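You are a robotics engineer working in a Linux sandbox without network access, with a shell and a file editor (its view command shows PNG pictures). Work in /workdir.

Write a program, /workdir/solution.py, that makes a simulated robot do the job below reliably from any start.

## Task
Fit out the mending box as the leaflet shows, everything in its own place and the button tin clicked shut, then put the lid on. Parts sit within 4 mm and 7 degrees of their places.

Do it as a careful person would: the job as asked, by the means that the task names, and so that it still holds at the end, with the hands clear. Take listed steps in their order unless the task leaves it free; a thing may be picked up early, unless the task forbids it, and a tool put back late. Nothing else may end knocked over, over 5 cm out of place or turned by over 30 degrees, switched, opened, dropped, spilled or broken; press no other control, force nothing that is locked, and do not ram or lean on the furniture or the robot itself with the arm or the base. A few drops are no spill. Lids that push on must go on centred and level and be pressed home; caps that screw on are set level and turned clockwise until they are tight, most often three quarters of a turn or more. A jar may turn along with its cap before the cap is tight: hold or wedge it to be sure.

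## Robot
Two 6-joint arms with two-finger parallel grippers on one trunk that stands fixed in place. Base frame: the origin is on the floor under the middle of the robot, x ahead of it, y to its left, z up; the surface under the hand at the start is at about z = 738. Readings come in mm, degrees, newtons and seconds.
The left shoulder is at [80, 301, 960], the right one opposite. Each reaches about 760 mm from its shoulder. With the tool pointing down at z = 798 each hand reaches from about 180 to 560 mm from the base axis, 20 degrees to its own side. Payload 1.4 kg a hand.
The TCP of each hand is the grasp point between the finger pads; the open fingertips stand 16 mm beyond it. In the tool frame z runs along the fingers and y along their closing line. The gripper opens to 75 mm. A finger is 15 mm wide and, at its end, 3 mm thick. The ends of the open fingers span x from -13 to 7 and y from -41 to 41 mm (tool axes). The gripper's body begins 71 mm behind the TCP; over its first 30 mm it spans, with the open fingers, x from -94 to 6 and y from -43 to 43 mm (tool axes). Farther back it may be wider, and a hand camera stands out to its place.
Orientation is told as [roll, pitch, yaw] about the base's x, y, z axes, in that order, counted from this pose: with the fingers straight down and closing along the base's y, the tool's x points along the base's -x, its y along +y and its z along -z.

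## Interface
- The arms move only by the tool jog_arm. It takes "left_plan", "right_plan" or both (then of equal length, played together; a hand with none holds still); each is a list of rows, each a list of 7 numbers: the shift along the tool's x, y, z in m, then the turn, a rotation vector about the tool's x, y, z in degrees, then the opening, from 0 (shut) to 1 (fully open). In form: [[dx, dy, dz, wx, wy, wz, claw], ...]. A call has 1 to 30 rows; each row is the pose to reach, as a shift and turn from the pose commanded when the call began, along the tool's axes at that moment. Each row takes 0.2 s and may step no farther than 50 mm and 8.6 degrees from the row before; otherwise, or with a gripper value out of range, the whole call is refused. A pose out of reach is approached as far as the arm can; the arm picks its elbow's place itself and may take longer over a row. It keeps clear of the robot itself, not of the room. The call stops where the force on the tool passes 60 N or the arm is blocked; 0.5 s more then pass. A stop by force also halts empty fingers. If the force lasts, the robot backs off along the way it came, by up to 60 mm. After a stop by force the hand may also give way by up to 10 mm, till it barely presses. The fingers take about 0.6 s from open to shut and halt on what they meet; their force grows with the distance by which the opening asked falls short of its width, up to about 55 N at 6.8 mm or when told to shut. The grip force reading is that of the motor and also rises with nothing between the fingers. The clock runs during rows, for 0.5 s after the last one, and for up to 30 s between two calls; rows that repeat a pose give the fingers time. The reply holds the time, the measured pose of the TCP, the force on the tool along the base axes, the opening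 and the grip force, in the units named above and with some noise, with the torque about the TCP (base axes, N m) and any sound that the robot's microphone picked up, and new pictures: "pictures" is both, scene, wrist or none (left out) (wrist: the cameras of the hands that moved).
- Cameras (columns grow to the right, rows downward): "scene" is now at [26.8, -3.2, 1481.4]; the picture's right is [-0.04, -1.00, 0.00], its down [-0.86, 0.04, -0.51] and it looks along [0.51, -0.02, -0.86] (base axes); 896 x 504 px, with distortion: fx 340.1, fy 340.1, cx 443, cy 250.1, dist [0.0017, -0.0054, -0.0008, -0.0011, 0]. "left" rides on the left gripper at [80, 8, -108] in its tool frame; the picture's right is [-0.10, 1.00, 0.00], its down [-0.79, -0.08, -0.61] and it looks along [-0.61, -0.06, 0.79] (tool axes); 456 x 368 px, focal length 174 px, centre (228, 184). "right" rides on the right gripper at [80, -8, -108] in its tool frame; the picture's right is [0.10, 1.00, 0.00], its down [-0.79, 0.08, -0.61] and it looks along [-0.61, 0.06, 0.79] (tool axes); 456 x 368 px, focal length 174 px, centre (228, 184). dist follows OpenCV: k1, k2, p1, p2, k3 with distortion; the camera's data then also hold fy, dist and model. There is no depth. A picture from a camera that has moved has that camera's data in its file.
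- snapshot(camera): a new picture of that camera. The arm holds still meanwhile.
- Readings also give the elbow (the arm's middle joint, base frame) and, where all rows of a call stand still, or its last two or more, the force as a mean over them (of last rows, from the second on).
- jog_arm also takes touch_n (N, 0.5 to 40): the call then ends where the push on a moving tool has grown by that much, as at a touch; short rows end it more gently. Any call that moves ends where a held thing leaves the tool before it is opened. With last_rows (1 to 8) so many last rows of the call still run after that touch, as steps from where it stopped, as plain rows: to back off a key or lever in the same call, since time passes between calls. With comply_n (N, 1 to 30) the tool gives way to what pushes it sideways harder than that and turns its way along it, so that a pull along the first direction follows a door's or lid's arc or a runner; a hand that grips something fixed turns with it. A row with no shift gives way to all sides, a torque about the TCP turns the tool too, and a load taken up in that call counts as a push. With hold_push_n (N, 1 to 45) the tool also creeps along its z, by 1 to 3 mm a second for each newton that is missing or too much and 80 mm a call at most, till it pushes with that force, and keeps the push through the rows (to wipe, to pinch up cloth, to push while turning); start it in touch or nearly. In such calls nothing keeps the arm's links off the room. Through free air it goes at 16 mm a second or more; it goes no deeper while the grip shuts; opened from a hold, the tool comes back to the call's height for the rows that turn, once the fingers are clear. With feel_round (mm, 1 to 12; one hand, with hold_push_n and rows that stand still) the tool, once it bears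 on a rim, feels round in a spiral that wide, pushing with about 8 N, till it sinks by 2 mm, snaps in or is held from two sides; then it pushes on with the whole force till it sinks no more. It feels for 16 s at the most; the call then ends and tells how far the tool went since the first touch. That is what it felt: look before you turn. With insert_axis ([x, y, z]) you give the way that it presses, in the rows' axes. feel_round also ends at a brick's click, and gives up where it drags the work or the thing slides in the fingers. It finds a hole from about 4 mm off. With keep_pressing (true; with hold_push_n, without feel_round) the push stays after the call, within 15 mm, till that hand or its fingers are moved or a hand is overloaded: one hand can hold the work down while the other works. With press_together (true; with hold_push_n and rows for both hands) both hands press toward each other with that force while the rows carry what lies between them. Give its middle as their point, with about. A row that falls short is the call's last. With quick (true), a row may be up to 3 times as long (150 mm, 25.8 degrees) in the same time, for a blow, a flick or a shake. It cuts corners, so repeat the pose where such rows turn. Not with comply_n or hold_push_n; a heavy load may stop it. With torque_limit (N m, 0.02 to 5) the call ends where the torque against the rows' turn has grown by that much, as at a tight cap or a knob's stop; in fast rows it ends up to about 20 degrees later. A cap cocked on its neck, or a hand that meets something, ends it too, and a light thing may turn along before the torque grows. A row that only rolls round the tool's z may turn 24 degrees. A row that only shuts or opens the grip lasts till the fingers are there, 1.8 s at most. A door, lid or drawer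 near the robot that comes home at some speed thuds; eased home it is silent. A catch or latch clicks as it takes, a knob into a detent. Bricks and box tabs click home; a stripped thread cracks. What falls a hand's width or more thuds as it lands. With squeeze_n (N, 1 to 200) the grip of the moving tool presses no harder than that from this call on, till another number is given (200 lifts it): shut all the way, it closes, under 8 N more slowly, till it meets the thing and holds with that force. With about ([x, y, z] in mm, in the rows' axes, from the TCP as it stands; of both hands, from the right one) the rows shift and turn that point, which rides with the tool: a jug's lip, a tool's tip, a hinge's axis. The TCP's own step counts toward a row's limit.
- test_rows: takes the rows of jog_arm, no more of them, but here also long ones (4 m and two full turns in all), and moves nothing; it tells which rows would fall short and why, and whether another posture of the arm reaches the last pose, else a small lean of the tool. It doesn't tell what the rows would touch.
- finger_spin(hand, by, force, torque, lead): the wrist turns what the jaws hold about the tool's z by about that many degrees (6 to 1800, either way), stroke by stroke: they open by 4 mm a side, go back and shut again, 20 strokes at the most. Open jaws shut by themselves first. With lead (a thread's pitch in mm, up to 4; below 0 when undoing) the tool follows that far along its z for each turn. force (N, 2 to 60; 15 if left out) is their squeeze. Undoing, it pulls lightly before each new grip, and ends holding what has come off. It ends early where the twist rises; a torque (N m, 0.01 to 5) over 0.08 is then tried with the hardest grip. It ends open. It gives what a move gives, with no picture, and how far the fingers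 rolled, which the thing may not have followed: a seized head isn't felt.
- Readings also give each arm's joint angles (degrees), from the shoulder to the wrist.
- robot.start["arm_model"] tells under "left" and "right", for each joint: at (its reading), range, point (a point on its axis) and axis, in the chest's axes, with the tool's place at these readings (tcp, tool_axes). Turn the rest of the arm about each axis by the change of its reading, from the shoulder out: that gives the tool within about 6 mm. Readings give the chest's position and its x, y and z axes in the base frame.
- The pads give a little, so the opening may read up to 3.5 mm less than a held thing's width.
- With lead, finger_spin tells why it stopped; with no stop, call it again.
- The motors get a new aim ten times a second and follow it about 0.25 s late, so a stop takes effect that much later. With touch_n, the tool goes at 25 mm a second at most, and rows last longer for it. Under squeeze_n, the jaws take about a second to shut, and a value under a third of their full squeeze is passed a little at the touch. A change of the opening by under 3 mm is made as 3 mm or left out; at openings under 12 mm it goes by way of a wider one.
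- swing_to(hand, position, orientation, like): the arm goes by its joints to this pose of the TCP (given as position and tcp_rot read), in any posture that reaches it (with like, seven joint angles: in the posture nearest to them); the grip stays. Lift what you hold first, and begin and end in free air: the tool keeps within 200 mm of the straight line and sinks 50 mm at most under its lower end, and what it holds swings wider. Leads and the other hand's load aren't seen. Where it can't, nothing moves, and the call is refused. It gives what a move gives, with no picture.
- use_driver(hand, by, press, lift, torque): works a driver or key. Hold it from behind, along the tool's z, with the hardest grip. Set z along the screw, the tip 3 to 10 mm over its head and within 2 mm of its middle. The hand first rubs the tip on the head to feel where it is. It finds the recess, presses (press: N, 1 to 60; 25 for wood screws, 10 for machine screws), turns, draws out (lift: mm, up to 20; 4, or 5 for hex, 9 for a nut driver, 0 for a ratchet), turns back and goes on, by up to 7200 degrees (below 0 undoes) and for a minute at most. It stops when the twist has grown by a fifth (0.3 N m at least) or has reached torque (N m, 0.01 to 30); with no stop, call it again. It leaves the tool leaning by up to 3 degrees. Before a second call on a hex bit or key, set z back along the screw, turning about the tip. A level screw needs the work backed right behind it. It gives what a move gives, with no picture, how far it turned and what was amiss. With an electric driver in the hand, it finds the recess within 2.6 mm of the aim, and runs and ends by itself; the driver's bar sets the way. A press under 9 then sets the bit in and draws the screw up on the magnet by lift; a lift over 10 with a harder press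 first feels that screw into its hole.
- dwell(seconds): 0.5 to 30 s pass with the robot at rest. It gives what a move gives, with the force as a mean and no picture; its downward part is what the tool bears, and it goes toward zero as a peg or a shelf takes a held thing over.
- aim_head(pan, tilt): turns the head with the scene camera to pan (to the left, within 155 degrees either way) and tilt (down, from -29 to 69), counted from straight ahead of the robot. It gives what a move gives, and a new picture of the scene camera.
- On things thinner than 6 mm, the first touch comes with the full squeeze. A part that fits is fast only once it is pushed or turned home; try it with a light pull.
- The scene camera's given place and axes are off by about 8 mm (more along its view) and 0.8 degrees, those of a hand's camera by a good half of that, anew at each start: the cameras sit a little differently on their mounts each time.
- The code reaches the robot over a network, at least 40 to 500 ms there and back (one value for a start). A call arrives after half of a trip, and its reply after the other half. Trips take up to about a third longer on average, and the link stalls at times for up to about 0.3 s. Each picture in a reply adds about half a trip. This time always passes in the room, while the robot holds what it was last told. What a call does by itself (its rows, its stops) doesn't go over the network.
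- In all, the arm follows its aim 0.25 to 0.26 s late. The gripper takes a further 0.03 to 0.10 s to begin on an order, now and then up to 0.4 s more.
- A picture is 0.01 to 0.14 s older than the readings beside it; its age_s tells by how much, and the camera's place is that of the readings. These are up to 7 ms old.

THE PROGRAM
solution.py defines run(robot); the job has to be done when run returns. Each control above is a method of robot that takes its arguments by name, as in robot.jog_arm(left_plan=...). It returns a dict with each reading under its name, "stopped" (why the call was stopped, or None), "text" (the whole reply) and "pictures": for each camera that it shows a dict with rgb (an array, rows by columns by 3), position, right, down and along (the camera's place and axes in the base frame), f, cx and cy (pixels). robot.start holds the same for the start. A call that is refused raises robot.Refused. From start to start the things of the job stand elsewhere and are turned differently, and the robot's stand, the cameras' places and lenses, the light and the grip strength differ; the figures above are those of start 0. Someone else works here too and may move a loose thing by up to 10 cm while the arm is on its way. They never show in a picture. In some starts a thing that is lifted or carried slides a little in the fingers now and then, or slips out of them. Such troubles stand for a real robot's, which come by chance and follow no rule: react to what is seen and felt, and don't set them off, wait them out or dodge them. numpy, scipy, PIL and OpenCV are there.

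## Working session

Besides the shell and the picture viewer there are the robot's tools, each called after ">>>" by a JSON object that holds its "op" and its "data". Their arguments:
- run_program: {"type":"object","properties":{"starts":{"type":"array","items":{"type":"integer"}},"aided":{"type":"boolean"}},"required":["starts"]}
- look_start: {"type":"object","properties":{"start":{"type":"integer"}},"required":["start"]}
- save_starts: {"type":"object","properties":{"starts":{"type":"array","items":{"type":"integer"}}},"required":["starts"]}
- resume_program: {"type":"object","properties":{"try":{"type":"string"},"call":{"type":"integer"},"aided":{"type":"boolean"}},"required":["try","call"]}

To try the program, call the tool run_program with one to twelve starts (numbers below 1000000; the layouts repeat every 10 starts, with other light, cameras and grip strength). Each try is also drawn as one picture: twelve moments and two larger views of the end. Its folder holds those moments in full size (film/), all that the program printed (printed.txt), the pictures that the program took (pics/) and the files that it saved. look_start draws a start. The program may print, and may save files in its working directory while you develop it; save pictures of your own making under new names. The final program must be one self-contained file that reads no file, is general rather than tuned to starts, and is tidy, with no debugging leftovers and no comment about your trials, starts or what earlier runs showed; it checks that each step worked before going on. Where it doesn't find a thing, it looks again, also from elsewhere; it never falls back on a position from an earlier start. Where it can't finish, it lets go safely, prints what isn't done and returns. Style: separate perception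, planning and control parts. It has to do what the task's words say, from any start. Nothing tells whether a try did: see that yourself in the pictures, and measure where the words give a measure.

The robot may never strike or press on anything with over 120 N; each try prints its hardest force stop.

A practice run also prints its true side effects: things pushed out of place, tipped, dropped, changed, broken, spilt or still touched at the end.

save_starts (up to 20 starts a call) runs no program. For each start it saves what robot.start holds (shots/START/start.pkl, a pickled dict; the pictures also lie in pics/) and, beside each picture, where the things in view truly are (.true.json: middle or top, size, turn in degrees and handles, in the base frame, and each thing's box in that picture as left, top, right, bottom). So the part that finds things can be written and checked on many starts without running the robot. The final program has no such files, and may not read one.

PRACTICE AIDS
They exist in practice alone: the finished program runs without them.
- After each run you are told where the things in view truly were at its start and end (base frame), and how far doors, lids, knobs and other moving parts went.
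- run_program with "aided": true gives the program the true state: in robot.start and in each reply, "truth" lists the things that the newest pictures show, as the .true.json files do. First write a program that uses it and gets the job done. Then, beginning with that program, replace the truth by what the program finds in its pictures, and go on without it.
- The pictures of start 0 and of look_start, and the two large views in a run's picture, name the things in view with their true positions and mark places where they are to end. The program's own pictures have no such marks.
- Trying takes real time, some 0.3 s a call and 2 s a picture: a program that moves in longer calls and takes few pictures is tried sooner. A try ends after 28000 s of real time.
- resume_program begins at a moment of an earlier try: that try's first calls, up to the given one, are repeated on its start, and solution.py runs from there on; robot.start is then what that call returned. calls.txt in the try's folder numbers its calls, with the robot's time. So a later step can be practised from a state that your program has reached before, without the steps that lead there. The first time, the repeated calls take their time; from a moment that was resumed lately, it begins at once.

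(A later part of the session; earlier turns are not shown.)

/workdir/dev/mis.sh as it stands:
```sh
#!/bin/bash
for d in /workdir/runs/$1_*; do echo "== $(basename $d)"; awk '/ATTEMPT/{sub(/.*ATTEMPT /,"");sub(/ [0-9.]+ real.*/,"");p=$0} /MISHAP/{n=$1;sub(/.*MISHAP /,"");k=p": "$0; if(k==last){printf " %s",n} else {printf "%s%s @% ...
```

>>> {"op": "run_program", "data": {"starts": [45,34,37,49,50,51,52,53,56,58], "aided": true}}

```text
start 45: the program ran to its end; ended at 3286 s after 1216 calls; force stops 0; side effects: none; picture: runs/051_start45/film.png
truly, at the start (base frame, mm): mending box middle [478.0, -118.0, 773.0], turned -102.0 degrees; long divider middle [380.0, -354.0, 771.0], turned -14.0 degrees; short divider middle [351.0, -292.0, 771.0], turned -14.0 degrees; short divider middle [427.0, -338.0, 771.0], turned -14.0 degrees; mending box lid middle [355.0, -458.0, 783.0], turned -14.0 degrees; white thread reel middle [532.0, 83.0, 776.0], turned -102.0 degrees; yellow thread reel middle [456.0, 127.0, 776.0], turned 60.0 degrees; red thread reel middle [604.0, 205.0, 776.0], turned 143.0 degrees; green thread reel middle [560.0, 218.0, 776.0], turned -102.0 degrees; blue thread reel middle [632.0, 49.0, 776.0], turned 6.0 degrees; black thread reel middle [801.0, 194.0, 770.0], turned 161.0 degrees; gold thimble middle [387.0, 266.0, 758.0], turned 93.0 degrees; silver thimble middle [392.0, 90.0, 761.0], turned -119.0 degrees; green needle case middle [469.0, 167.0, 782.0], turned -102.0 degrees; purple needle case middle [494.0, 333.0, 782.0], turned -163.0 degrees; pin cushion middle [574.0, 286.0, 777.0], turned -102.0 degrees
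truly, at the end (base frame, mm): mending box middle [479.0, -121.0, 773.0], turned -101.0 degrees; long divider middle [500.0, -125.0, 775.0], turned 79.0 degrees; short divider middle [470.0, -166.0, 775.0], turned -11.0 degrees; short divider middle [489.0, -75.0, 775.0], turned -11.0 degrees; mending box lid middle [479.0, -121.0, 824.0], turned 78.0 degrees; white thread reel middle [556.0, -19.0, 780.0], turned -90.0 degrees; yellow thread reel middle [547.0, -61.0, 780.0], turned 72.0 degrees; red thread reel middle [537.0, -110.0, 780.0], turned -143.0 degrees; green thread reel middle [528.0, -152.0, 780.0], turned -128.0 degrees; blue thread reel middle [519.0, -201.0, 780.0], turned 115.0 degrees; black thread reel middle [510.0, -244.0, 780.0], turned 109.0 degrees; gold thimble middle [499.0, -8.0, 795.0], turned -74.0 degrees; silver thimble middle [491.0, -49.0, 795.0], turned -142.0 degrees; green needle case middle [481.0, -100.0, 786.0], turned -143.0 degrees; purple needle case middle [472.0, -141.0, 786.0], turned -144.0 degrees; pin cushion middle [446.0, -19.0, 781.0], turned -158.0 degrees

start 34: the program ran to its end; ended at 1677 s after 873 calls; force stops 0; side effects: none; picture: runs/051_start34/film.png
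truly, at the start (base frame, mm): mending box middle [389.0, 184.0, 779.0], turned -80.0 degrees; long divider middle [406.0, -73.0, 776.0], turned 11.0 degrees; short divider middle [348.0, -22.0, 776.0], turned 13.0 degrees; short divider middle [419.0, -39.0, 776.0], turned 11.0 degrees; mending box lid middle [425.0, -197.0, 795.0], turned 11.0 degrees; white thread reel middle [364.0, 389.0, 782.0], turned -80.0 degrees; yellow thread reel middle [254.0, 384.0, 782.0], turned 66.0 degrees; red thread reel middle [387.0, 684.0, 776.0], turned 64.0 degrees; green thread reel middle [339.0, 527.0, 782.0], turned -80.0 degrees; blue thread reel middle [500.0, 467.0, 776.0], turned -9.0 degrees; black thread reel middle [485.0, 691.0, 776.0], turned 16.0 degrees; gold thimble middle [188.0, 346.0, 764.0], turned -77.0 degrees; silver thimble middle [150.0, 527.0, 767.0], turned 135.0 degrees; green needle case middle [278.0, 466.0, 788.0], turned -125.0 degrees; purple needle case middle [248.0, 582.0, 788.0], turned -80.0 degrees; pin cushion middle [326.0, 596.0, 783.0], turned -80.0 degrees
truly, at the end (base frame, mm): mending box middle [389.0, 184.0, 779.0], turned -80.0 degrees; long divider middle [410.0, 188.0, 781.0], turned -80.0 degrees; short divider middle [381.0, 231.0, 781.0], turned 10.0 degrees; short divider middle [398.0, 138.0, 781.0], turned 10.0 degrees; mending box lid middle [389.0, 185.0, 831.0], turned 100.0 degrees; white thread reel middle [423.0, 308.0, 786.0], turned -175.0 degrees; yellow thread reel middle [431.0, 265.0, 786.0], turned 113.0 degrees; red thread reel middle [440.0, 216.0, 786.0], turned 53.0 degrees; green thread reel middle [448.0, 173.0, 786.0], turned -62.0 degrees; blue thread reel middle [457.0, 123.0, 786.0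], turned -171.0 degrees; black thread reel middle [465.0, 80.0, 786.0], turned -158.0 degrees; gold thimble middle [366.0, 297.0, 801.0], turned -171.0 degrees; silver thimble middle [374.0, 256.0, 801.0], turned 82.0 degrees; green needle case middle [383.0, 204.0, 792.0], turned -47.0 degrees; purple needle case middle [390.0, 163.0, 792.0], turned 156.0 degrees; pin cushion middle [319.0, 268.0, 788.0], turned -84.0 degrees

start 37: the program ran to its end; ended at 2247 s after 965 calls; force stops 0; side effects: none; picture: runs/051_start37/film.png
truly, at the start (base frame, mm): mending box middle [518.0, 61.0, 772.0], turned -104.0 degrees; long divider middle [405.0, -203.0, 770.0], turned -14.0 degrees; short divider middle [372.0, -136.0, 770.0], turned -14.0 degrees; short divider middle [459.0, -187.0, 770.0], turned -14.0 degrees; mending box lid middle [376.0, -320.0, 781.0], turned -14.0 degrees; white thread reel middle [550.0, 248.0, 775.0], turned -103.0 degrees; yellow thread reel middle [419.0, 261.0, 775.0], turned -87.0 degrees; red thread reel middle [799.0, 323.0, 769.0], turned -134.0 degrees; green thread reel middle [578.0, 371.0, 775.0], turned -103.0 degrees; blue thread reel middle [692.0, 248.0, 769.0], turned 177.0 degrees; black thread reel middle [618.0, 379.0, 762.0], turned -112.0 degrees; gold thimble middle [346.0, 192.0, 753.0], turned 156.0 degrees; silver thimble middle [488.0, 447.0, 758.0], turned -114.0 degrees; green needle case middle [461.0, 324.0, 780.0], turned 27.0 degrees; purple needle case middle [534.0, 330.0, 780.0], turned 1.0 degrees; pin cushion middle [592.0, 433.0, 776.0], turned -103.0 degrees
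truly, at the end (base frame, mm): mending box middle [519.0, 61.0, 772.0], turned -104.0 degrees; long divider middle [537.0, 56.0, 774.0], turned 76.0 degrees; short divider middle [529.0, 102.0, 774.0], turned -14.0 degrees; short divider middle [508.0, 19.0, 774.0], turned -14.0 degrees; mending box lid middle [519.0, 61.0, 819.0], turned 76.0 degrees; white thread reel middle [593.0, 151.0, 778.0], turned -154.0 degrees; yellow thread reel middle [583.0, 112.0, 778.0], turned -109.0 degrees; red thread reel middle [572.0, 68.0, 778.0], turned 140.0 degrees; green thread reel middle [563.0, 29.0, 778.0], turned -141.0 degrees; blue thread reel middle [552.0, -15.0, 778.0], turned 94.0 degrees; black thread reel middle [543.0, -53.0, 778.0], turned 122.0 degrees; gold thimble middle [540.0, 162.0, 792.0], turned 91.0 degrees; silver thimble middle [532.0, 125.0, 792.0], turned -135.0 degrees; green needle case middle [520.0, 79.0, 784.0], turned 36.0 degrees; purple needle case middle [511.0, 42.0, 784.0], turned -34.0 degrees; pin cushion middle [491.0, 154.0, 780.0], turned -125.0 degrees

start 49: the program ran to its end; ended at 2145 s after 1024 calls; force stops 0; side effects: none; picture: runs/051_start49/film.png
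truly, at the start (base frame, mm): mending box middle [539.0, 122.0, 770.0], turned 11.0 degrees; long divider middle [570.0, -145.0, 768.0], turned 11.0 degrees; short divider middle [512.0, -100.0, 768.0], turned 11.0 degrees; short divider middle [612.0, -109.0, 768.0], turned 11.0 degrees; mending box lid middle [591.0, -252.0, 780.0], turned 11.0 degrees; white thread reel middle [452.0, 326.0, 773.0], turned -157.0 degrees; yellow thread reel middle [372.0, 382.0, 773.0], turned -37.0 degrees; red thread reel middle [720.0, 567.0, 767.0], turned 147.0 degrees; green thread reel middle [530.0, 451.0, 773.0], turned -93.0 degrees; blue thread reel middle [577.0, 318.0, 773.0], turned -59.0 degrees; black thread reel middle [538.0, 590.0, 767.0], turned 102.0 degrees; gold thimble middle [340.0, 303.0, 755.0], turned 94.0 degrees; silver thimble middle [399.0, 562.0, 757.0], turned 114.0 degrees; green needle case middle [429.0, 370.0, 779.0], turned 169.0 degrees; purple needle case middle [475.0, 522.0, 779.0], turned 121.0 degrees; pin cushion middle [534.0, 522.0, 775.0], turned -93.0 degrees
truly, at the end (base frame, mm): mending box middle [535.0, 129.0, 770.0], turned 5.0 degrees; long divider middle [533.0, 150.0, 772.0], turned 5.0 degrees; short divider middle [487.0, 125.0, 772.0], turned 95.0 degrees; short divider middle [583.0, 133.0, 772.0], turned 95.0 degrees; mending box lid middle [536.0, 129.0, 823.0], turned 5.0 degrees; white thread reel middle [412.0, 175.0, 777.0], turned -101.0 degrees; yellow thread reel middle [457.0, 179.0, 777.0], turned -24.0 degrees; red thread reel middle [508.0, 183.0, 777.0], turned 9.0 degrees; green thread reel middle [552.0, 187.0, 777.0], turned -149.0 degrees; blue thread reel middle [604.0, 192.0, 777.0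], turned -54.0 degrees; black thread reel middle [648.0, 196.0, 777.0], turned 6.0 degrees; silver thimble middle [462.0, 120.0, 792.0], turned -15.0 degrees; green needle case middle [514.0, 124.0, 783.0], turned -123.0 degrees; purple needle case middle [557.0, 128.0, 783.0], turned -1.0 degrees; pin cushion middle [445.0, 65.0, 779.0], turned 159.0 degrees; button tin middle [541.0, 74.0, 774.0], turned 175.0 degrees
Not done: the box lid is not in its place (the box was not where it had been).

start 50: the program ran to its end; ended at 1889 s after 940 calls; force stops 0; side effects: none; picture: runs/051_start50/film.png
truly, at the start (base frame, mm): mending box middle [511.0, 52.0, 765.0], turned -90.0 degrees; long divider middle [469.0, -212.0, 764.0], turned -4.0 degrees; short divider middle [430.0, -156.0, 764.0], turned -4.0 degrees; short divider middle [514.0, -189.0, 764.0], turned -4.0 degrees; mending box lid middle [461.0, -322.0, 775.0], turned -4.0 degrees; white thread reel middle [456.0, 305.0, 767.0], turned 165.0 degrees; yellow thread reel middle [412.0, 275.0, 768.0], turned 172.0 degrees; red thread reel middle [572.0, 525.0, 762.0], turned -126.0 degrees; green thread reel middle [527.0, 378.0, 768.0], turned -91.0 degrees; blue thread reel middle [608.0, 298.0, 768.0], turned -126.0 degrees; black thread reel middle [734.0, 431.0, 762.0], turned 2.0 degrees; gold thimble middle [357.0, 294.0, 752.0], turned -99.0 degrees; silver thimble middle [393.0, 515.0, 746.0], turned 10.0 degrees; green needle case middle [480.0, 323.0, 751.0], turned 156.0 degrees; purple needle case middle [429.0, 506.0, 752.0], turned -175.0 degrees; pin cushion middle [527.0, 442.0, 769.0], turned -91.0 degrees
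truly, at the end (base frame, mm): mending box middle [514.0, 51.0, 765.0], turned -90.0 degrees; long divider middle [533.0, 51.0, 767.0], turned 90.0 degrees; short divider middle [514.0, 94.0, 767.0], turned 0.0 degrees; short divider middle [515.0, 8.0, 767.0], turned 0.0 degrees; mending box lid middle [515.0, 51.0, 813.0], turned 90.0 degrees; white thread reel middle [565.0, 157.0, 772.0], turned 38.0 degrees; yellow thread reel middle [565.0, 116.0, 772.0], turned -90.0 degrees; red thread reel middle [565.0, 71.0, 772.0], turned 51.0 degrees; green thread reel middle [565.0, 31.0, 772.0], turned -98.0 degrees; blue thread reel middle [566.0, -15.0, 772.0], turned 151.0 degrees; black thread reel middle [565.0, -55.0, 772.0], turned -61.0 degrees; gold thimble middle [512.0, 155.0, 786.0], turned -3.0 degrees; silver thimble middle [511.0, 117.0, 786.0], turned 175.0 degrees; green needle case middle [512.0, 70.0, 777.0], turned -30.0 degrees; purple needle case middle [511.0, 32.0, 777.0], turned 71.0 degrees; pin cushion middle [465.0, 137.0, 773.0], turned -95.0 degrees

start 51: the program ran to its end; ended at 2351 s after 951 calls; force stops 0; side effects: none; picture: runs/051_start51/film.png
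truly, at the start (base frame, mm): mending box middle [530.0, 41.0, 764.0], turned -98.0 degrees; long divider middle [496.0, -216.0, 761.0], turned -7.0 degrees; short divider middle [459.0, -159.0, 761.0], turned -7.0 degrees; short divider middle [541.0, -195.0, 761.0], turned -7.0 degrees; mending box lid middle [483.0, -317.0, 773.0], turned -7.0 degrees; white thread reel middle [586.0, 244.0, 767.0], turned -43.0 degrees; yellow thread reel middle [511.0, 259.0, 767.0], turned -13.0 degrees; red thread reel middle [652.0, 427.0, 767.0], turned -59.0 degrees; green thread reel middle [569.0, 389.0, 767.0], turned -97.0 degrees; blue thread reel middle [628.0, 247.0, 767.0], turned -97.0 degrees; black thread reel middle [807.0, 378.0, 761.0], turned 119.0 degrees; gold thimble middle [372.0, 260.0, 752.0], turned -169.0 degrees; silver thimble middle [453.0, 441.0, 749.0], turned -133.0 degrees; green needle case middle [508.0, 320.0, 772.0], turned -81.0 degrees; purple needle case middle [501.0, 464.0, 772.0], turned -97.0 degrees; pin cushion middle [577.0, 455.0, 768.0], turned -97.0 degrees
truly, at the end (base frame, mm): mending box middle [531.0, 41.0, 764.0], turned -98.0 degrees; long divider middle [551.0, 38.0, 766.0], turned 82.0 degrees; short divider middle [537.0, 85.0, 766.0], turned -8.0 degrees; short divider middle [525.0, -4.0, 766.0], turned -8.0 degrees; mending box lid middle [532.0, 41.0, 813.0], turned 82.0 degrees; white thread reel middle [599.0, 142.0, 771.0], turned -36.0 degrees; yellow thread reel middle [594.0, 101.0, 771.0], turned -112.0 degrees; red thread reel middle [586.0, 54.0, 771.0], turned -95.0 degrees; green thread reel middle [581.0, 12.0, 771.0], turned -157.0 degrees; blue thread reel middle [574.0, -35.0, 771.0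], turned -151.0 degrees; black thread reel middle [567.0, -77.0, 771.0], turned 141.0 degrees; gold thimble middle [545.0, 150.0, 785.0], turned 162.0 degrees; silver thimble middle [539.0, 110.0, 785.0], turned 101.0 degrees; green needle case middle [531.0, 61.0, 776.0], turned -7.0 degrees; purple needle case middle [526.0, 21.0, 776.0], turned -119.0 degrees; pin cushion middle [493.0, 137.0, 772.0], turned -135.0 degrees

start 52: the program ran to its end; ended at 2164 s after 975 calls; force stops 0; side effects: none; picture: runs/051_start52/film.png
truly, at the start (base frame, mm): mending box middle [531.0, 27.0, 767.0], turned -94.0 degrees; long divider middle [498.0, -239.0, 765.0], turned 0.0 degrees; short divider middle [449.0, -188.0, 765.0], turned 0.0 degrees; short divider middle [546.0, -213.0, 765.0], turned 0.0 degrees; mending box lid middle [498.0, -347.0, 776.0], turned 0.0 degrees; white thread reel middle [577.0, 300.0, 757.0], turned 3.0 degrees; yellow thread reel middle [389.0, 242.0, 770.0], turned -129.0 degrees; red thread reel middle [764.0, 350.0, 764.0], turned -32.0 degrees; green thread reel middle [541.0, 368.0, 770.0], turned -14.0 degrees; blue thread reel middle [682.0, -19.0, 764.0], turned -172.0 degrees; black thread reel middle [735.0, 399.0, 764.0], turned 99.0 degrees; gold thimble middle [319.0, 286.0, 748.0], turned -88.0 degrees; silver thimble middle [400.0, 383.0, 753.0], turned -51.0 degrees; green needle case middle [585.0, 363.0, 775.0], turned -43.0 degrees; purple needle case middle [485.0, 436.0, 775.0], turned -91.0 degrees; pin cushion middle [555.0, 434.0, 771.0], turned -91.0 degrees
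truly, at the end (base frame, mm): mending box middle [542.0, 29.0, 767.0], turned -92.0 degrees; long divider middle [560.0, 28.0, 769.0], turned 88.0 degrees; short divider middle [543.0, 71.0, 769.0], turned -2.0 degrees; short divider middle [540.0, -13.0, 769.0], turned -2.0 degrees; mending box lid middle [541.0, 30.0, 813.0], turned 88.0 degrees; white thread reel middle [596.0, 131.0, 773.0], turned -129.0 degrees; yellow thread reel middle [594.0, 91.0, 773.0], turned 139.0 degrees; red thread reel middle [592.0, 46.0, 773.0], turned -131.0 degrees; green thread reel middle [590.0, 7.0, 773.0], turned -76.0 degrees; blue thread reel middle [589.0, -37.0, 773.0], turned -110.0 degrees; black thread reel middle [587.0, -77.0, 773.0], turned 51.0 degrees; gold thimble middle [544.0, 131.0, 786.0], turned -162.0 degrees; silver thimble middle [543.0, 95.0, 786.0], turned 117.0 degrees; green needle case middle [540.0, 48.0, 778.0], turned -46.0 degrees; purple needle case middle [538.0, 10.0, 778.0], turned -93.0 degrees; pin cushion middle [498.0, 115.0, 774.0], turned -161.0 degrees

start 53: the program ran to its end; ended at 1679 s after 884 calls; force stops 0; side effects: none; picture: runs/051_start53/film.png
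truly, at the start (base frame, mm): mending box middle [407.0, 14.0, 772.0], turned -109.0 degrees; long divider middle [347.0, -236.0, 770.0], turned -16.0 degrees; short divider middle [319.0, -171.0, 770.0], turned -16.0 degrees; short divider middle [398.0, -222.0, 770.0], turned -16.0 degrees; mending box lid middle [315.0, -347.0, 781.0], turned -16.0 degrees; white thread reel middle [489.0, 215.0, 775.0], turned -105.0 degrees; yellow thread reel middle [439.0, 221.0, 775.0], turned -150.0 degrees; red thread reel middle [688.0, 293.0, 769.0], turned 36.0 degrees; green thread reel middle [524.0, 346.0, 775.0], turned -105.0 degrees; blue thread reel middle [591.0, 238.0, 775.0], turned 166.0 degrees; black thread reel middle [788.0, 337.0, 769.0], turned 4.0 degrees; gold thimble middle [383.0, 236.0, 758.0], turned 165.0 degrees; silver thimble middle [428.0, 469.0, 760.0], turned 7.0 degrees; green needle case middle [427.0, 325.0, 781.0], turned 15.0 degrees; purple needle case middle [490.0, 456.0, 781.0], turned -76.0 degrees; pin cushion middle [541.0, 411.0, 776.0], turned -105.0 degrees
truly, at the end (base frame, mm): mending box middle [408.0, 14.0, 772.0], turned -109.0 degrees; long divider middle [427.0, 7.0, 774.0], turned 71.0 degrees; short divider middle [393.0, -29.0, 774.0], turned -19.0 degrees; short divider middle [423.0, 57.0, 774.0], turned -19.0 degrees; mending box lid middle [408.0, 14.0, 822.0], turned 71.0 degrees; white thread reel middle [496.0, 102.0, 779.0], turned -147.0 degrees; yellow thread reel middle [481.0, 62.0, 779.0], turned -71.0 degrees; red thread reel middle [466.0, 17.0, 779.0], turned -54.0 degrees; green thread reel middle [451.0, -24.0, 779.0], turned -132.0 degrees; blue thread reel middle [435.0, -69.0, 779.0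], turned 79.0 degrees; black thread reel middle [421.0, -109.0, 779.0], turned 31.0 degrees; gold thimble middle [442.0, 119.0, 794.0], turned 86.0 degrees; silver thimble middle [427.0, 82.0, 794.0], turned -62.0 degrees; green needle case middle [411.0, 34.0, 785.0], turned 94.0 degrees; purple needle case middle [398.0, -4.0, 785.0], turned -117.0 degrees; pin cushion middle [388.0, 118.0, 781.0], turned -176.0 degrees

start 56: the program ran to its end; ended at 2184 s after 1062 calls; force stops 0; side effects: none; picture: runs/051_start56/film.png
truly, at the start (base frame, mm): mending box middle [448.0, 4.0, 775.0], turned 172.0 degrees; long divider middle [404.0, -254.0, 774.0], turned -12.0 degrees; short divider middle [369.0, -188.0, 774.0], turned -12.0 degrees; short divider middle [458.0, -236.0, 774.0], turned -12.0 degrees; mending box lid middle [379.0, -371.0, 785.0], turned -12.0 degrees; white thread reel middle [500.0, 180.0, 778.0], turned -102.0 degrees; yellow thread reel middle [455.0, 207.0, 778.0], turned 4.0 degrees; red thread reel middle [797.0, 227.0, 772.0], turned 163.0 degrees; green thread reel middle [527.0, 305.0, 778.0], turned -102.0 degrees; blue thread reel middle [578.0, 211.0, 778.0], turned -136.0 degrees; black thread reel middle [725.0, 418.0, 772.0], turned -145.0 degrees; gold thimble middle [403.0, 361.0, 764.0], turned 176.0 degrees; silver thimble middle [395.0, 414.0, 776.0], turned -64.0 degrees; green needle case middle [443.0, 258.0, 783.0], turned -102.0 degrees; purple needle case middle [469.0, 383.0, 783.0], turned -102.0 degrees; pin cushion middle [540.0, 368.0, 779.0], turned -102.0 degrees
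truly, at the end (base frame, mm): mending box middle [449.0, 1.0, 775.0], turned 171.0 degrees; long divider middle [446.0, -18.0, 777.0], turned -8.0 degrees; short divider middle [406.0, 7.0, 777.0], turned -99.0 degrees; short divider middle [491.0, -6.0, 777.0], turned -99.0 degrees; mending box lid middle [449.0, 1.0, 822.0], turned -9.0 degrees; white thread reel middle [546.0, -65.0, 782.0], turned -155.0 degrees; yellow thread reel middle [506.0, -59.0, 782.0], turned 77.0 degrees; red thread reel middle [461.0, -53.0, 782.0], turned -169.0 degrees; green thread reel middle [421.0, -47.0, 782.0], turned -170.0 degrees; blue thread reel middle [376.0, -40.0, 782.0], turned -136.0 degrees; black thread reel middle [337.0, -34.0, 782.0], turned 155.0 degrees; gold thimble middle [553.0, -11.0, 795.0], turned -164.0 degrees; silver thimble middle [516.0, -6.0, 795.0], turned -162.0 degrees; green needle case middle [468.0, 1.0, 787.0], turned 159.0 degrees; purple needle case middle [431.0, 6.0, 787.0], turned 153.0 degrees; pin cushion middle [541.0, 37.0, 783.0], turned 115.0 degrees

start 58: the program ran to its end; ended at 2423 s after 994 calls; force stops 0; side effects: mb lid tray is still touched; picture: runs/051_start58/film.png
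truly, at the start (base frame, mm): mending box middle [425.0, 60.0, 774.0], turned -100.0 degrees; long divider middle [354.0, -180.0, 772.0], turned -14.0 degrees; short divider middle [325.0, -114.0, 772.0], turned -14.0 degrees; short divider middle [403.0, -163.0, 772.0], turned -14.0 degrees; mending box lid middle [324.0, -295.0, 783.0], turned -14.0 degrees; white thread reel middle [490.0, 243.0, 776.0], turned -102.0 degrees; yellow thread reel middle [377.0, 264.0, 776.0], turned 78.0 degrees; red thread reel middle [776.0, 454.0, 771.0], turned -166.0 degrees; green thread reel middle [517.0, 368.0, 776.0], turned -102.0 degrees; blue thread reel middle [652.0, 258.0, 771.0], turned 54.0 degrees; black thread reel middle [721.0, 349.0, 771.0], turned 147.0 degrees; gold thimble middle [435.0, 273.0, 762.0], turned -115.0 degrees; silver thimble middle [395.0, 541.0, 754.0], turned 107.0 degrees; green needle case middle [406.0, 321.0, 782.0], turned -176.0 degrees; purple needle case middle [459.0, 445.0, 782.0], turned -102.0 degrees; pin cushion middle [530.0, 430.0, 778.0], turned -102.0 degrees
truly, at the end (base frame, mm): mending box middle [423.0, 60.0, 774.0], turned -101.0 degrees; long divider middle [441.0, 57.0, 775.0], turned 79.0 degrees; short divider middle [414.0, 18.0, 775.0], turned -11.0 degrees; short divider middle [430.0, 102.0, 775.0], turned -11.0 degrees; mending box lid middle [408.0, -287.0, 802.0], turned 13.0 degrees; white thread reel middle [492.0, 154.0, 780.0], turned 97.0 degrees; yellow thread reel middle [484.0, 115.0, 780.0], turned -174.0 degrees; red thread reel middle [476.0, 70.0, 780.0], turned 79.0 degrees; green thread reel middle [468.0, 30.0, 780.0], turned 53.0 degrees; blue thread reel middle [460.0, -14.0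, 780.0], turned -47.0 degrees; black thread reel middle [453.0, -53.0, 780.0], turned 75.0 degrees; gold thimble middle [438.0, 163.0, 794.0], turned -52.0 degrees; silver thimble middle [338.0, -161.0, 806.0], turned 101.0 degrees; green needle case middle [423.0, 79.0, 785.0], turned 173.0 degrees; purple needle case middle [416.0, 41.0, 785.0], turned 142.0 degrees; pin cushion middle [530.0, 430.0, 778.0], turned -102.0 degrees
stopped
```

```bash
cd /workdir && dev/mis.sh 051 | cut -c1-170
```

```text
== 051_start34
[] real 2505 cpu 305
== 051_start37
blue reel: hover it keeps moving @315 436
[] real 2990 cpu 345
== 051_start45
silver thimble: insert it does not go into its holder @661
darning mushroom: insert it has shifted in the fingers by more than the arm can make up for @866
[] real 5562 cpu 395
== 051_start49
box lid: advance it does not sit in its place @911
box lid: hover it is no longer where it was @949
box lid: inspect the box was not where it had been @960 974 988 1002 1020
[box lid] real 2963 cpu 385
== 051_start50
[] real 2627 cpu 287
== 051_start51
silver thimble: bring it slipped out of the fingers @515
silver thimble: take the fingers did not close on it as they should @618
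[] real 3069 cpu 323
== 051_start52
[] real 2994 cpu 313
== 051_start53
button tin: bring it slipped out of the fingers @664
[] real 2490 cpu 312
== 051_start56
short divider 1: insert it does not go into its holder @293
[] real 3254 cpu 321
== 051_start58
red reel: take the fingers did not close on it as they should @222
silver thimble: take the fingers did not get round it @676
silver thimble: take the fingers did not close on it as they should @710
silver thimble: find the box was not where it had been @735
silver thimble: take the fingers did not get round it @812 914
silver thimble: hover it keeps moving @994
7 left real 3260 cpu 527
```

```bash
cd /workdir && cat src/g_control.py
```

```text
# ======================================================================================
# Control
# ======================================================================================

HOVER = 7.0
SWAYS = np.vstack([np.tile(1.8 * ring(7), (3, 1)), 0 * UP])
TAPS = np.vstack([np.zeros((2, 3)), 1.6 * ring(3), -2.6 * ring(3)])


class Mishap(Exception):
    """A step has not gone as planned."""


class Load:
    """A part in a hand.

    grip is the tool's pose in the part's frame, width the opening that it takes, and sag how far its weight may pull it down.
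    """

    def __init__(self, side, part, grip, width):
        self.side, self.part, self.grip, self.width = side, part, grip, width
        self.sag, self.seen = 35.0 * (part.reach > LARGE), True


class Arms:
    """Moves the hands to true poses and takes their pictures."""

    def __init__(self, robot, world, planner):
        self.robot, self.world, self.planner, self.reply = robot, world, planner, robot.start
        self.commanded = {side: tool_read(robot.start, side) for side in SIDES}
        self.opening = dict.fromkeys(SIDES, FULL_OPENING)
        self.load, self.clicked = None, False

    def tool(self, side):
        return self.world.calibration.true_tool(side, tool_read(self.reply, side))

    def tools(self):
        return {side: self.tool(side) for side in SIDES}

    def width(self, side):
        return self.reply[side + "_grip_width"]

    def jog(self, plans, **options):
        """Plays rows through the readings given for each hand; returns whether the call ended early."""
        for side, readings in plans.items():
            steps = [difference(inverse(self.commanded[side]) @ T, np.eye(4)) for T in readings]
            options[side + "_plan"] = [np.r_[step[:3] / 1000, step[3:], self.opening[side] / FULL_OPENING].tolist() for step in steps]
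        self.reply = self.robot.jog_arm(**options)
        self.clicked |= any(sound in self.reply["text"] for sound in ("click", "snap"))
        ended = bool(self.reply["stopped"]) or "out of reach" in self.reply["text"] or "hold_push_n" in options
        if "left the tool" in self.reply["text"]:
            self.reply = self.robot.dwell(seconds=1.5)
        for side, readings in plans.items():
            read = tool_read(self.reply, side)
            for T in (readings[:1] if ended else readings) + [read]:
                self.world.calibration.travelled(side, T)
            self.commanded[side] = read if ended else readings[-1]
        self.mind_load()
        return ended

    def mind_load(self):
        load = self.load
        if load:
            load.part.T = self.tool(load.side) @ inverse(load.grip)
            if self.width(load.side) < 0.4 * load.width:
                load.part.forget()
                self.load = None
                raise Mishap("it slipped out of the fingers")

    def follow(self, side, tools, step=30.0, **options):
        """Moves through true poses in rows of at most so many mm; returns whether it was stopped."""
        ahead = [reachable(side, self.world.calibration.reading_for(side, tool)) for tool in tools]
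        while ahead:
            readings = []
            for last, T in zip([self.commanded[side]] + ahead, ahead):
                rows = int(np.ceil((np.linalg.norm(difference(T, last).reshape(2, 3), axis=1) / (step, 6.5)).max()))
                readings += [between(last, T, (k + 1) / rows) for k in range(rows)]
            if readings and self.jog({side: readings[:24]}, **options):
                return True
            ahead = readings[24:]
        return False

    def slide(self, side, tool, step=12.0, **options):
        return self.follow(side, [tool], step, **options)

    def shortfall(self, side, tool):
        """By how many mm and degrees a true pose lies beyond what the arm can do."""
        reading = self.world.calibration.reading_for(side, tool)
        return length(difference(reachable(side, reading), reading))

    def lag(self, side):
        """How far a hand stands above where it is told to be."""
        return self.reply[side + "_position"][2] - self.commanded[side][2, 3]

    def lower(self, side, tool, force=2.5):
        """Moves down to a pose in short steps, until the hand bears on something; returns how far above the pose it has ended."""
        free, short = self.lag(side), self.tool(side)[2, 3] - tool[2, 3]
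        height = short - free
        for _ in range(int(abs(short) / 4) + 6):
            height -= min(short, 5)
            self.slide(side, raised(tool, height))
            pressed, short = self.lag(side) - free, self.tool(side)[2, 3] - tool[2, 3]
            if pressed > (1 if self.reply[side + "_contact_force"][2] > force else force + 7):
                self.slide(side, raised(tool, height + pressed - 1))
                break
            if short < 1 or self.reply["stopped"]:
                break
        return short

    def shimmy(self, side, tool, size=1.0):
        """Moves slowly to a near pose, swaying in small circles on the way."""
        start, goal = self.commanded[side], self.world.calibration.reading_for(side, tool)
        self.jog({side: [reachable(side, moved(between(start, goal, (k + 1) / len(SWAYS)), size * sway)) for k, sway in enumerate(SWAYS)]})

    def droop(self, side):
        """The shift and turn by which a load pulls a hand off its command; swaying first undoes the joints' friction."""
        self.jog({side: [reachable(side, moved(self.commanded[side], sway)) for sway in SWAYS]})
        return difference(tool_read(self.reply, side), self.commanded[side]).reshape(2, 3)

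    def points(self, side):
        """Points on a hand and on what it holds, also as that may sag, in the tool's frame."""
        load, points = self.load, hand_points(round(max(self.width(side), self.opening[side])))
        if load and load.side == side:
            held = load.part.at(inverse(load.grip))
            points = np.vstack([points, *(held.outward(held.corners - drop * UP) for drop in {0, load.sag})])
        return points

    def strain(self):
        """What the loaded hand bears, in N; a level torque that its load does not explain counts as a weight 50 mm off."""
        side, part = self.load.side, self.load.part
        force, torque = self.reply[side + "_contact_force"], np.array(self.reply[side + "_torque"])
        own = np.cross(part.centre - self.tool(side)[:3, 3], force) / 1000
        return 20 * min(length(torque[:2]), length((torque - own)[:2])) - force[2]

    def snagged(self):
        """Whether the hand bears more than its load accounts for. With a heavy load, only half of the weight counts."""
        if self.load.sag:
            return self.strain() + self.reply[self.load.side + "_contact_force"][2] / 2 > 8
        return self.strain() > 5.5

    def wait(self, seconds):
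        self.reply = self.robot.dwell(seconds=seconds)
        self.mind_load()

    def raise_load(self, height):
        """Raises the held part round the platform's edge. If its holder comes along, it is put back and worked loose, or else let go."""
        side, part, start = self.load.side, self.load.part, self.tool(self.load.side)
        way = [off_platform(raised(start, rise), self.points(side), 8) for rise in np.linspace(0, height, int(height / 9) + 2)[1:]]
        for sway in (1, 2, 3, None):
            self.follow(side, way[:7])
            if not self.snagged():
                return self.follow(side, way[7:])
            self.slide(side, start, 6.0)
            if sway:
                self.shimmy(side, way[:3][-1], sway)
        self.let_go()
        raise Mishap("it is stuck")

    def lift_load(self):
        """Raises the held part above all things."""
        self.raise_load(max(self.world.table + CEILING + self.load.sag - self.load.part.foot, 10) + 4)

    def let_go(self):
        """Opens the fingers a little and lifts them clear."""
        load, self.load = self.load, None
        self.set_fingers(load.side, load.width + 0.7 * PLAY)
        self.slide(load.side, raised(self.tool(load.side), 55), 8.0)

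    def travel(self, side, goal):
        """Goes over the things to a pose, after taking the other arm out of the way if need be."""
        points = self.points(side)
        poses, room = self.planner.path(side, self.tools(), goal, points)
        for azimuth in (0, 60):
            if room <= 18 and not (self.load and self.load.side != side):
                self.draw_in(other(side), azimuth)
                poses, room = self.planner.path(side, self.tools(), goal, points)
        if room < 0:
            raise Mishap("there is no clear way for the hand")
        if self.follow(side, poses[1:]):
            raise Mishap("the arm met something on its way")

    def draw_in(self, side, azimuth):
        """Takes a hand high and near its shoulder, and at least so many degrees round to its own side."""
        joints, outward = joints_for(side, self.tool(side)), OUTWARD[side]
        for goal in drawn_in(side, joints[0], joints[5]), drawn_in(side, outward * max(outward * joints[0], azimuth), joints[5] / 2):
            self.follow(side, self.planner.path(side, self.tools(), goal, self.points(side))[0][1:], 45.0)

    def set_fingers(self, side, opening, squeeze=200):
        self.opening[side] = min(opening, FULL_OPENING)
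        self.jog({side: [self.commanded[side]]}, squeeze_n=squeeze)

    def look(self, *sides):
        """Views of the hands' cameras, taken at one moment; the pause also shows where the hands come to rest."""
        self.jog({side: [self.commanded[side]] for side in sides}, pictures="wrist")
        for side in sides:
            self.commanded[side] = between(self.commanded[side], tool_read(self.reply, side), 0.4)
        return [self.world.view(self.reply, side) for side in sides]

    def overview(self):
        """Views of the whole table from the head, with the arms out of the way."""
        for side in SIDES:
            self.draw_in(side, 88)
        return [self.world.view(self.robot.aim_head(pan=pan, tilt=56), "scene") for pan in (30, -15)]


class Job:
    """Puts the parts in, step by step, and sees to it that each has got to its place."""

    TRIES = 7

    def __init__(self, robot):
        self.world = World(robot.start)
        self.planner = Planner(self.world)
        self.arms = Arms(robot, self.world, self.planner)
        self.misfits = 0

    # ---- looking

    def look(self, *sides):
        """Views of the hands' cameras, set right by the box where they show it."""
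        world, load, views = self.world, self.arms.load, self.arms.look(*sides)
        for view in views:
            if world.overlooks_box(view):
                self.misfits = 0 if world.take_bearing(view) or world.glazed() and not load else self.misfits + 1
        if self.misfits >= 3:
            self.misfits = 0
            if not (load and load.sag):
                world.find_box_again(self.arms.overview())
            raise Mishap("the box was not where it had been")
        return [world.place_camera(view) for view in views]

    def go_to_see(self, body, sides=SIDES, eyes=(), margin=18.0, busy=()):
        """Takes the better placed of some hands to where it sees a body; returns that hand, or None."""
        tools = self.arms.tools()
        _, tool, side = min(((*self.planner.viewpoint(side, tools, body, eyes, margin, busy), side) for side in sides), key=lambda o: o[0])
        if tool is None:
            return None
        self.arms.opening[side] = FULL_OPENING
        self.arms.travel(side, tool)
        return side

    def view_of(self, body, views=(), sides=SIDES):
        """A list with one more view of a body, unless no hand can get to see it."""
        side = self.go_to_see(body, sides, [view.eye for view in views])
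        return [*views, *(self.look(side) if side else ())]

    def get_bearings(self):
        """Finds the box, learns the errors of arms and cameras from views of it, and then finds all else."""
        world, overview = self.world, self.arms.overview()
        if not world.find_box(overview):
            raise Mishap("the box was not found")
        world.balance_colours(overview)
        world.survey(overview)
        for side in SIDES[::-1]:
            views = []
            while len(views) < 7 and self.go_to_see(world.box, [side], [view.eye for view in views], 45 if len(views) < 3 else 20):
                views += self.arms.look(side)
                if len(views) == 3:
                    world.calibration.mount_camera(side, views)
                for view in views if len(views) >= 3 else ():
                    view.registered or world.register(view, 7, 100)
            if sum(view.registered for view in views) < 3:
                raise Mishap(f"the {side} hand's camera does not make out the box")
            world.balance_colours([world.place_camera(view) for view in views])
        world.calibration.fix_frame()
        world.survey(overview)
        self.search_overview(overview)

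    def search_overview(self, overview):
        for view in overview:
            self.world.search_for(self.world.unsure(), [view])

    def study(self, part):
        """Looks at a loose part from as many sides as it takes to know its pose; returns the views."""
        world, views = self.world, []
        for count in range(4):
            views = self.view_of(part, views, [nearer_side(part)])
            if not views or part.reach < TINY and count < 2:
                continue
            if part.reach < TINY:
                world.scrutinise(part, views)
                break
            found = world.review(part, world.steady(part, views))
            if part.T is None or part.parked:
                break
            plain = part.certainty > SURE and abs(part.T[2, 2]) > 0.99
            if found and (abs(world.notch_side(part, views)) > 0.6 if part.notch else count >= min(int(part.failures) + (not plain), 2)):
                break
        return views

    def examine(self, part):
        """Looks closely at a loose part and its neighbours; returns the views, or none if the part is not there."""
        world, views = self.world, self.study(part)
        if not views or part.T is None:
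            return []
        world.review_tray(views)
        place = part.centre
        for neighbour in world.known(part):
            if neighbour.T is not None and not neighbour.seated and length(neighbour.centre - place) < part.reach + neighbour.reach + 45:
                world.review(neighbour, views)
        for count in range(len(views)):
            doubted = [neighbour for neighbour in world.unsure() if neighbour is not part and neighbour.reach < LARGE]
            world.search_for(doubted, views[:count + 1], round_about([place], part.reach + 90))
        if part.T is None:
            return []
        if part.notch and not part.parked and world.notch_side(part, views) < 0:
            part.T = part.T @ spin(180)
        return views
< truncated lines 311-396 >
...arms
        for rise in (0, 5)[:1 + (part.reach > LARGE)]:
            arms.lower(side, raised(tool, rise), 3)
            arms.set_fingers(side, 0, part.squeeze)
            if max(width - 4.5, 0.4) < arms.width(side) < width + 3:
                grip = inverse(part.T) @ arms.tool(side)
                arms.load = Load(side, part, moved(grip, grip[:3, 1] * ((planned - grip)[:3, 3] @ grip[:3, 1])), arms.width(side))
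                return
            arms.set_fingers(side, arms.width(side) + PLAY + width * (arms.width(side) < width))
        raise Mishap("the fingers did not close on it as they should")

    def shed_tray(self, planned, width):
        """If the held lid is jammed in a tray, holds it a little way up until the tray's weight has drawn that off it.

        The lid gives in the fingers too, so now and then it is set down and gripped anew.
        """
        arms, side, part = self.arms, self.arms.load.side, self.arms.load.part
        place, eased = part.T, 0
        arms.slide(side, self.aim(place, 26), 8.0)
        if not arms.snagged():
            return
        limit = arms.strain() / 2
        while eased < 2 and part.patience > 0:
            arms.slide(side, self.aim(place, 26 + 8 * eased), 8.0)
            arms.wait(25)
            eased, part.patience = (eased + 1) * (arms.strain() < limit), part.patience - 25
            self.sight_load(None)
            if length((arms.load.grip - planned)[:3, 3]) > 6:
                arms.lower(side, self.aim(place, -5))
                arms.load = None
                arms.set_fingers(side, width + PLAY)
                self.grasp(part, side, part.T @ planned, planned, width)

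    def take(self, part, side, tool, width, views):
        """Picks a part up with a planned grip, which is aimed anew once the fingers are round it."""
        planned = inverse(part.T) @ tool
        part.misgrips.append(tool)
        self.grasp(part, side, self.straddle(part, side, planned, width, views), planned, width)
        part.origins, part.letdowns, part.misgrips = part.origins + [part.T], [], []
        part.seated = part.parked = self.arms.clicked = False
        if part.reach > LARGE and not self.world.over_box(part):
            self.shed_tray(planned, width)
        self.arms.lift_load()

    def sight_load(self, watcher):
        """Finds how the held part sits in the fingers; returns by how many mm that differs from what was thought."""
        load = self.arms.load
        views = self.look(*filter(None, (watcher, load.side)))
        self.arms.mind_load()
        body = self.world.in_hand(load.part, self.arms.tool(load.side), views) or load.part
        load.seen, (shift, turn) = body is not load.part, load.part.gap(body.T, load.part.T)
        load.part.T, load.grip = body.T, inverse(body.T) @ self.arms.tool(load.side)
        return shift + np.radians(turn) * body.reach

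    def watcher_for(self, station, *others):
        """Takes the free hand to where it sees the mouth of a holder differently from the carrying hand and others."""
        arms, load = self.arms, self.arms.load
        eyes = [carry(arms.tool(side), self.world.calibration.mounts[side][:3, 3]) for side in (load.side, *filter(None, others))]
        busy = [arms.tool(load.side), self.aim(station.T, station.mouth + HOVER), self.aim(station.T, station.mouth / 2)]
        return self.go_to_see(load.part.at(raised(station.T, station.mouth + HOVER)), [other(load.side)], eyes, busy=busy)

    def bring(self, stations):
        """Carries the held part over the best of some stations; returns that one and the hand that watches."""
        arms, load, watcher = self.arms, self.arms.load, None
        for _ in range(3):
            cost, station, tool = self.planner.put(load.part, load.side, load.grip, load.width, stations)
            if cost > 6 * REGRIP and len(stations) == 1:
                stations = stations + self.planner.stopovers(load.part, stations[0])
                cost, station, tool = self.planner.put(load.part, load.side, load.grip, load.width, stations)
            if tool is None:
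                raise Mishap("it cannot be put down as it is held")
            arms.travel(load.side, raised(tool, max(self.world.table + CEILING - load.part.at(station.T).foot, station.mouth + 15) + load.sag))
            watcher = self.watcher_for(station) if station.mouth else None
            if self.sight_load(watcher) < 8:
                break
        return station, watcher

    def aim(self, target, height):
        """The pose of the tool that has the held part so high over a target."""
        load = self.arms.load
        tool = raised(load.part.likest(target, load.part.T), height) @ load.grip
        if self.arms.shortfall(load.side, tool) > 4:
            raise Mishap("it has shifted in the fingers by more than the arm can make up for")
        return tool

    def dip(self, target, mouth, end):
        """Starts a divider into its slots: one end goes in first and finds the wall, which lines up the other."""
        load, along = self.arms.load, end * target[:3, 0]
        tilt = np.cross(UP, along) * np.degrees(5 / load.part.reach)
        self.arms.slide(load.side, self.aim(moved(target, -2.5 * along, tilt), mouth + HOVER))
        self.arms.shimmy(load.side, self.aim(moved(target, -2.5 * along, tilt), mouth - 1))
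        self.arms.slide(load.side, self.aim(moved(target, 2 * along, tilt), mouth - 2))
        self.arms.shimmy(load.side, self.aim(moved(target, 2 * along, tilt / 2), mouth - 8))
        self.arms.slide(load.side, self.aim(target, mouth - 12))

    def sink(self, target, mouth, droop):
        """Lowers the held part to a target and works it past what it meets; returns whether it is in.

        A round part that is well within its holder is left to slide the rest of the way, unless that has failed before.
        """
        arms, side, part = self.arms, self.arms.load.side, self.arms.load.part
        slack, large = 7 if part.clicks else 2, part.reach > LARGE
        short = arms.lower(side, moved(self.aim(target, -4), *-droop * (1, 1, 0))) - 4
        for force in (2.5, 5, 10):
            if (short > slack or large) if force < 5 else slack < short < mouth - 5 and part.reach > TINY:
                arms.shimmy(side, self.aim(target, short - 3), 1 + large)
                short = arms.lower(side, self.aim(target, -4), force) - 4
            if length((part.centre - part.at(target).centre)[:2]) > 4.5 + part.reach / 20:
                return False
            if part.turns == ROUND and part.failures < 2 and short < mouth / 3:
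                return True
        return short < slack + 1.5

    def insert(self, station, seat, watcher):
        """Lines the held part up over its holder and lowers it in; while it meets the rim, it tries a little to the side."""
        world, arms, side, part = self.world, self.arms, self.arms.load.side, self.arms.load.part
        droop = arms.droop(side) if part.reach > LARGE else np.zeros((2, 3))
        for attempt, offset in enumerate(TAPS):
            if attempt == 3:
                watcher = self.watcher_for(station, watcher) or watcher
            for _ in range(3):
                arms.slide(side, moved(self.aim(world.box.T @ seat, station.mouth + HOVER), *-droop))
                if self.sight_load(watcher) < 2:
                    break
            target = moved(world.box.T @ seat, offset * (1 + (part.reach > LARGE)))
            if part.paint == "ply":
                self.dip(target, station.mouth, (-1) ** attempt)
            if (part.paint != "ply" or self.sight_load(watcher) < 5) and self.sink(target, station.mouth, droop):
                return
            world.calibration.box_may_have_moved(0.5)
            rim = part.at(world.box.T @ seat).foot + station.mouth
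            arms.raise_load(max(rim - part.foot, 0) + HOVER + part.reach / 6)
            self.sight_load(watcher)
            if not arms.load.seen:
                break
        raise Mishap("it does not go into its holder")

    def set_down(self, target):
        self.arms.slide(self.arms.load.side, self.aim(target, 12))
        self.arms.lower(self.arms.load.side, self.aim(target, -15))
        self.arms.let_go()

    def press_home(self, part):
        """Presses on the middle of a lid, harder and harder until it clicks."""
        arms = self.arms
        side, tool = self.planner.press(part)
        if tool is None:
            raise Mishap("no hand can press on it")
        arms.opening[side] = 0
        arms.travel(side, raised(tool, 15))
        for force in (30, 45):
            if not arms.clicked:
                arms.lower(side, raised(tool, -8))
                arms.jog({side: [arms.commanded[side]] * 15}, hold_push_n=force, insert_axis=(-tool[2, :3]).tolist())
                arms.jog({side: [arms.commanded[side]] * 10}, hold_push_n=1, insert_axis=(-tool[2, :3]).tolist())
                arms.slide(side, raised(tool, 5))
        arms.slide(side, raised(tool, 50))
        if part.clicks and not arms.clicked:
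            raise Mishap("it did not click")

    def check(self, part, views=()):
        """Whether a part is seen in its place; it is looked at from more sides before it counts as out of it."""
        for _ in range(3):
            if views and self.world.check_seat(part, views[-2:]):
                return True
            views = self.view_of(part.at(self.world.seat(part)), views)
        return bool(views) and self.world.check_seat(part, views[-2:])

    def secure(self, part, *sides):
        """Presses a lid home, and makes sure that a part that has been put in sits in its place."""
        if part.lid:
            self.press_home(part)
        if not self.check(part, self.look(*sides) if sides else ()):
            raise Mishap("it does not sit in its place")

    def move(self, part, views, aside):
        """Takes a part up once and puts it aside, or into its seat or, failing that, where it is better placed for it."""
        part.letdowns.append(part.centre)
        side, tool, width, stations = self.hover(part, aside, views)
        self.take(part, side, tool, width, views)
        station, watcher = self.bring(stations)
        if not station.mouth:
            self.set_down(station.T)
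            return
        seat = inverse(self.world.box.T) @ station.T if station.onward else part.seat
        self.insert(station, seat, watcher)
        self.arms.let_go()
        self.world.calibration.box_may_have_moved(0.3)
        if station.onward:
            part.T, part.certainty, part.parked = self.world.box.T @ seat, 1.0, True
        else:
            self.secure(part, *filter(None, (watcher, side)))

    def advance(self, part):
        """Moves a part, or one that is in its way. A lid that lies askew on the box comes off first, so that the box can be seen."""
        world, last = self.world, part is self.world.parts[-1]
        if last and not world.glazed() and not self.inspect():
            raise Mishap("the box is not ready for it")
        views = self.find(part)
        if world.at_seat(part) and not part.lid:
            part.seated = True
        elif world.at_seat(part) and (self.arms.clicked or not part.clicks):
            self.secure(part)
        elif culprit := world.intruder(part) or self.planner.hindrance(part):
            self.move(culprit, self.find(culprit), not twins(part, culprit))
        else:
            self.move(part, views, last and world.glazed())

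    def recover(self):
        """Puts down what is held: on a free spot or, failing that, where it came from or on whatever is under it."""
        arms = self.arms
        for _ in range(2):
                if arms.load:
                    arms.lift_load()
                    self.set_down(self.bring(self.planner.dumps(arms.load.part))[0].T)
            if load := arms.load:
                arms.travel(load.side, reachable(load.side, raised(load.part.origins[-1] @ load.grip, CEILING)))
            if load := arms.load:
                arms.lower(load.side, raised(arms.tool(load.side), self.world.table - load.part.foot))
                arms.let_go()

    # ---- the job as a whole

    def prepare(self):
        """Gets its bearings, from the beginning again if that fails; returns whether it has them."""
        for _ in range(3):
            try:
                self.get_bearings()
                return True
            except Exception as trouble:
                reason = str(trouble)
                self.world.start_afresh(self.arms.robot.start)
        print(f"Not done: nothing is put into the mending box ({reason}).")
        return False

    def attempt(self, part):
        """Goes on with a part until it is in or something goes wrong; each move counts as a small failure."""
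        try:
            while not part.seated and part.failures < self.TRIES:
                part.failures += 0.25
                self.advance(part)
        except Exception as trouble:
            part.failures, part.trouble = part.failures + 0.75, str(trouble)
            self.recover()

    def urgency(self, part):
        """Within a step, parts that are easy to get at come first, and of those the ones with the longest way."""
        if part.T is None:
            return int(part.failures), True, 0.0
        return int(part.failures), self.planner.difficulty(part) > 3 * REGRIP, -length(self.world.seat(part)[:3, 3] - part.centre)

    def next_part(self):
        """The part to go on with, if any; a lid waits until all before it is in."""
        complete = True
        for step in self.world.steps:
            pending = [part for part in step if not part.seated and part.failures < self.TRIES and (complete or not part.lid)]
            if pending:
                return min(pending, key=self.urgency)
            complete &= all(part.seated for part in step)
        return None

    def inspect(self):
        """Whether all parts are still seen in their places, before the box is closed."""
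        views = []
        for _ in range(5):
            if sum(view.registered for view in views[-2:]) < 2:
                views = self.view_of(self.world.box, views)
        return all([self.check(part, views) for part in self.world.parts[:-1] if part.paint != "tin"])

    def fit_out(self):
        while part := self.next_part():
            self.attempt(part)

    def finish(self):
        """Takes the hands clear, and tells what is not done."""
        self.recover()
        for side in SIDES:
                self.arms.draw_in(side, 30)
        for part in self.world.parts:
            if not part.seated:
                print(f"Not done: the {part.name} is not in its place ({part.trouble}).")


def run(robot):
    job = Job(robot)
    if job.prepare():
        job.fit_out()
    job.finish()
```

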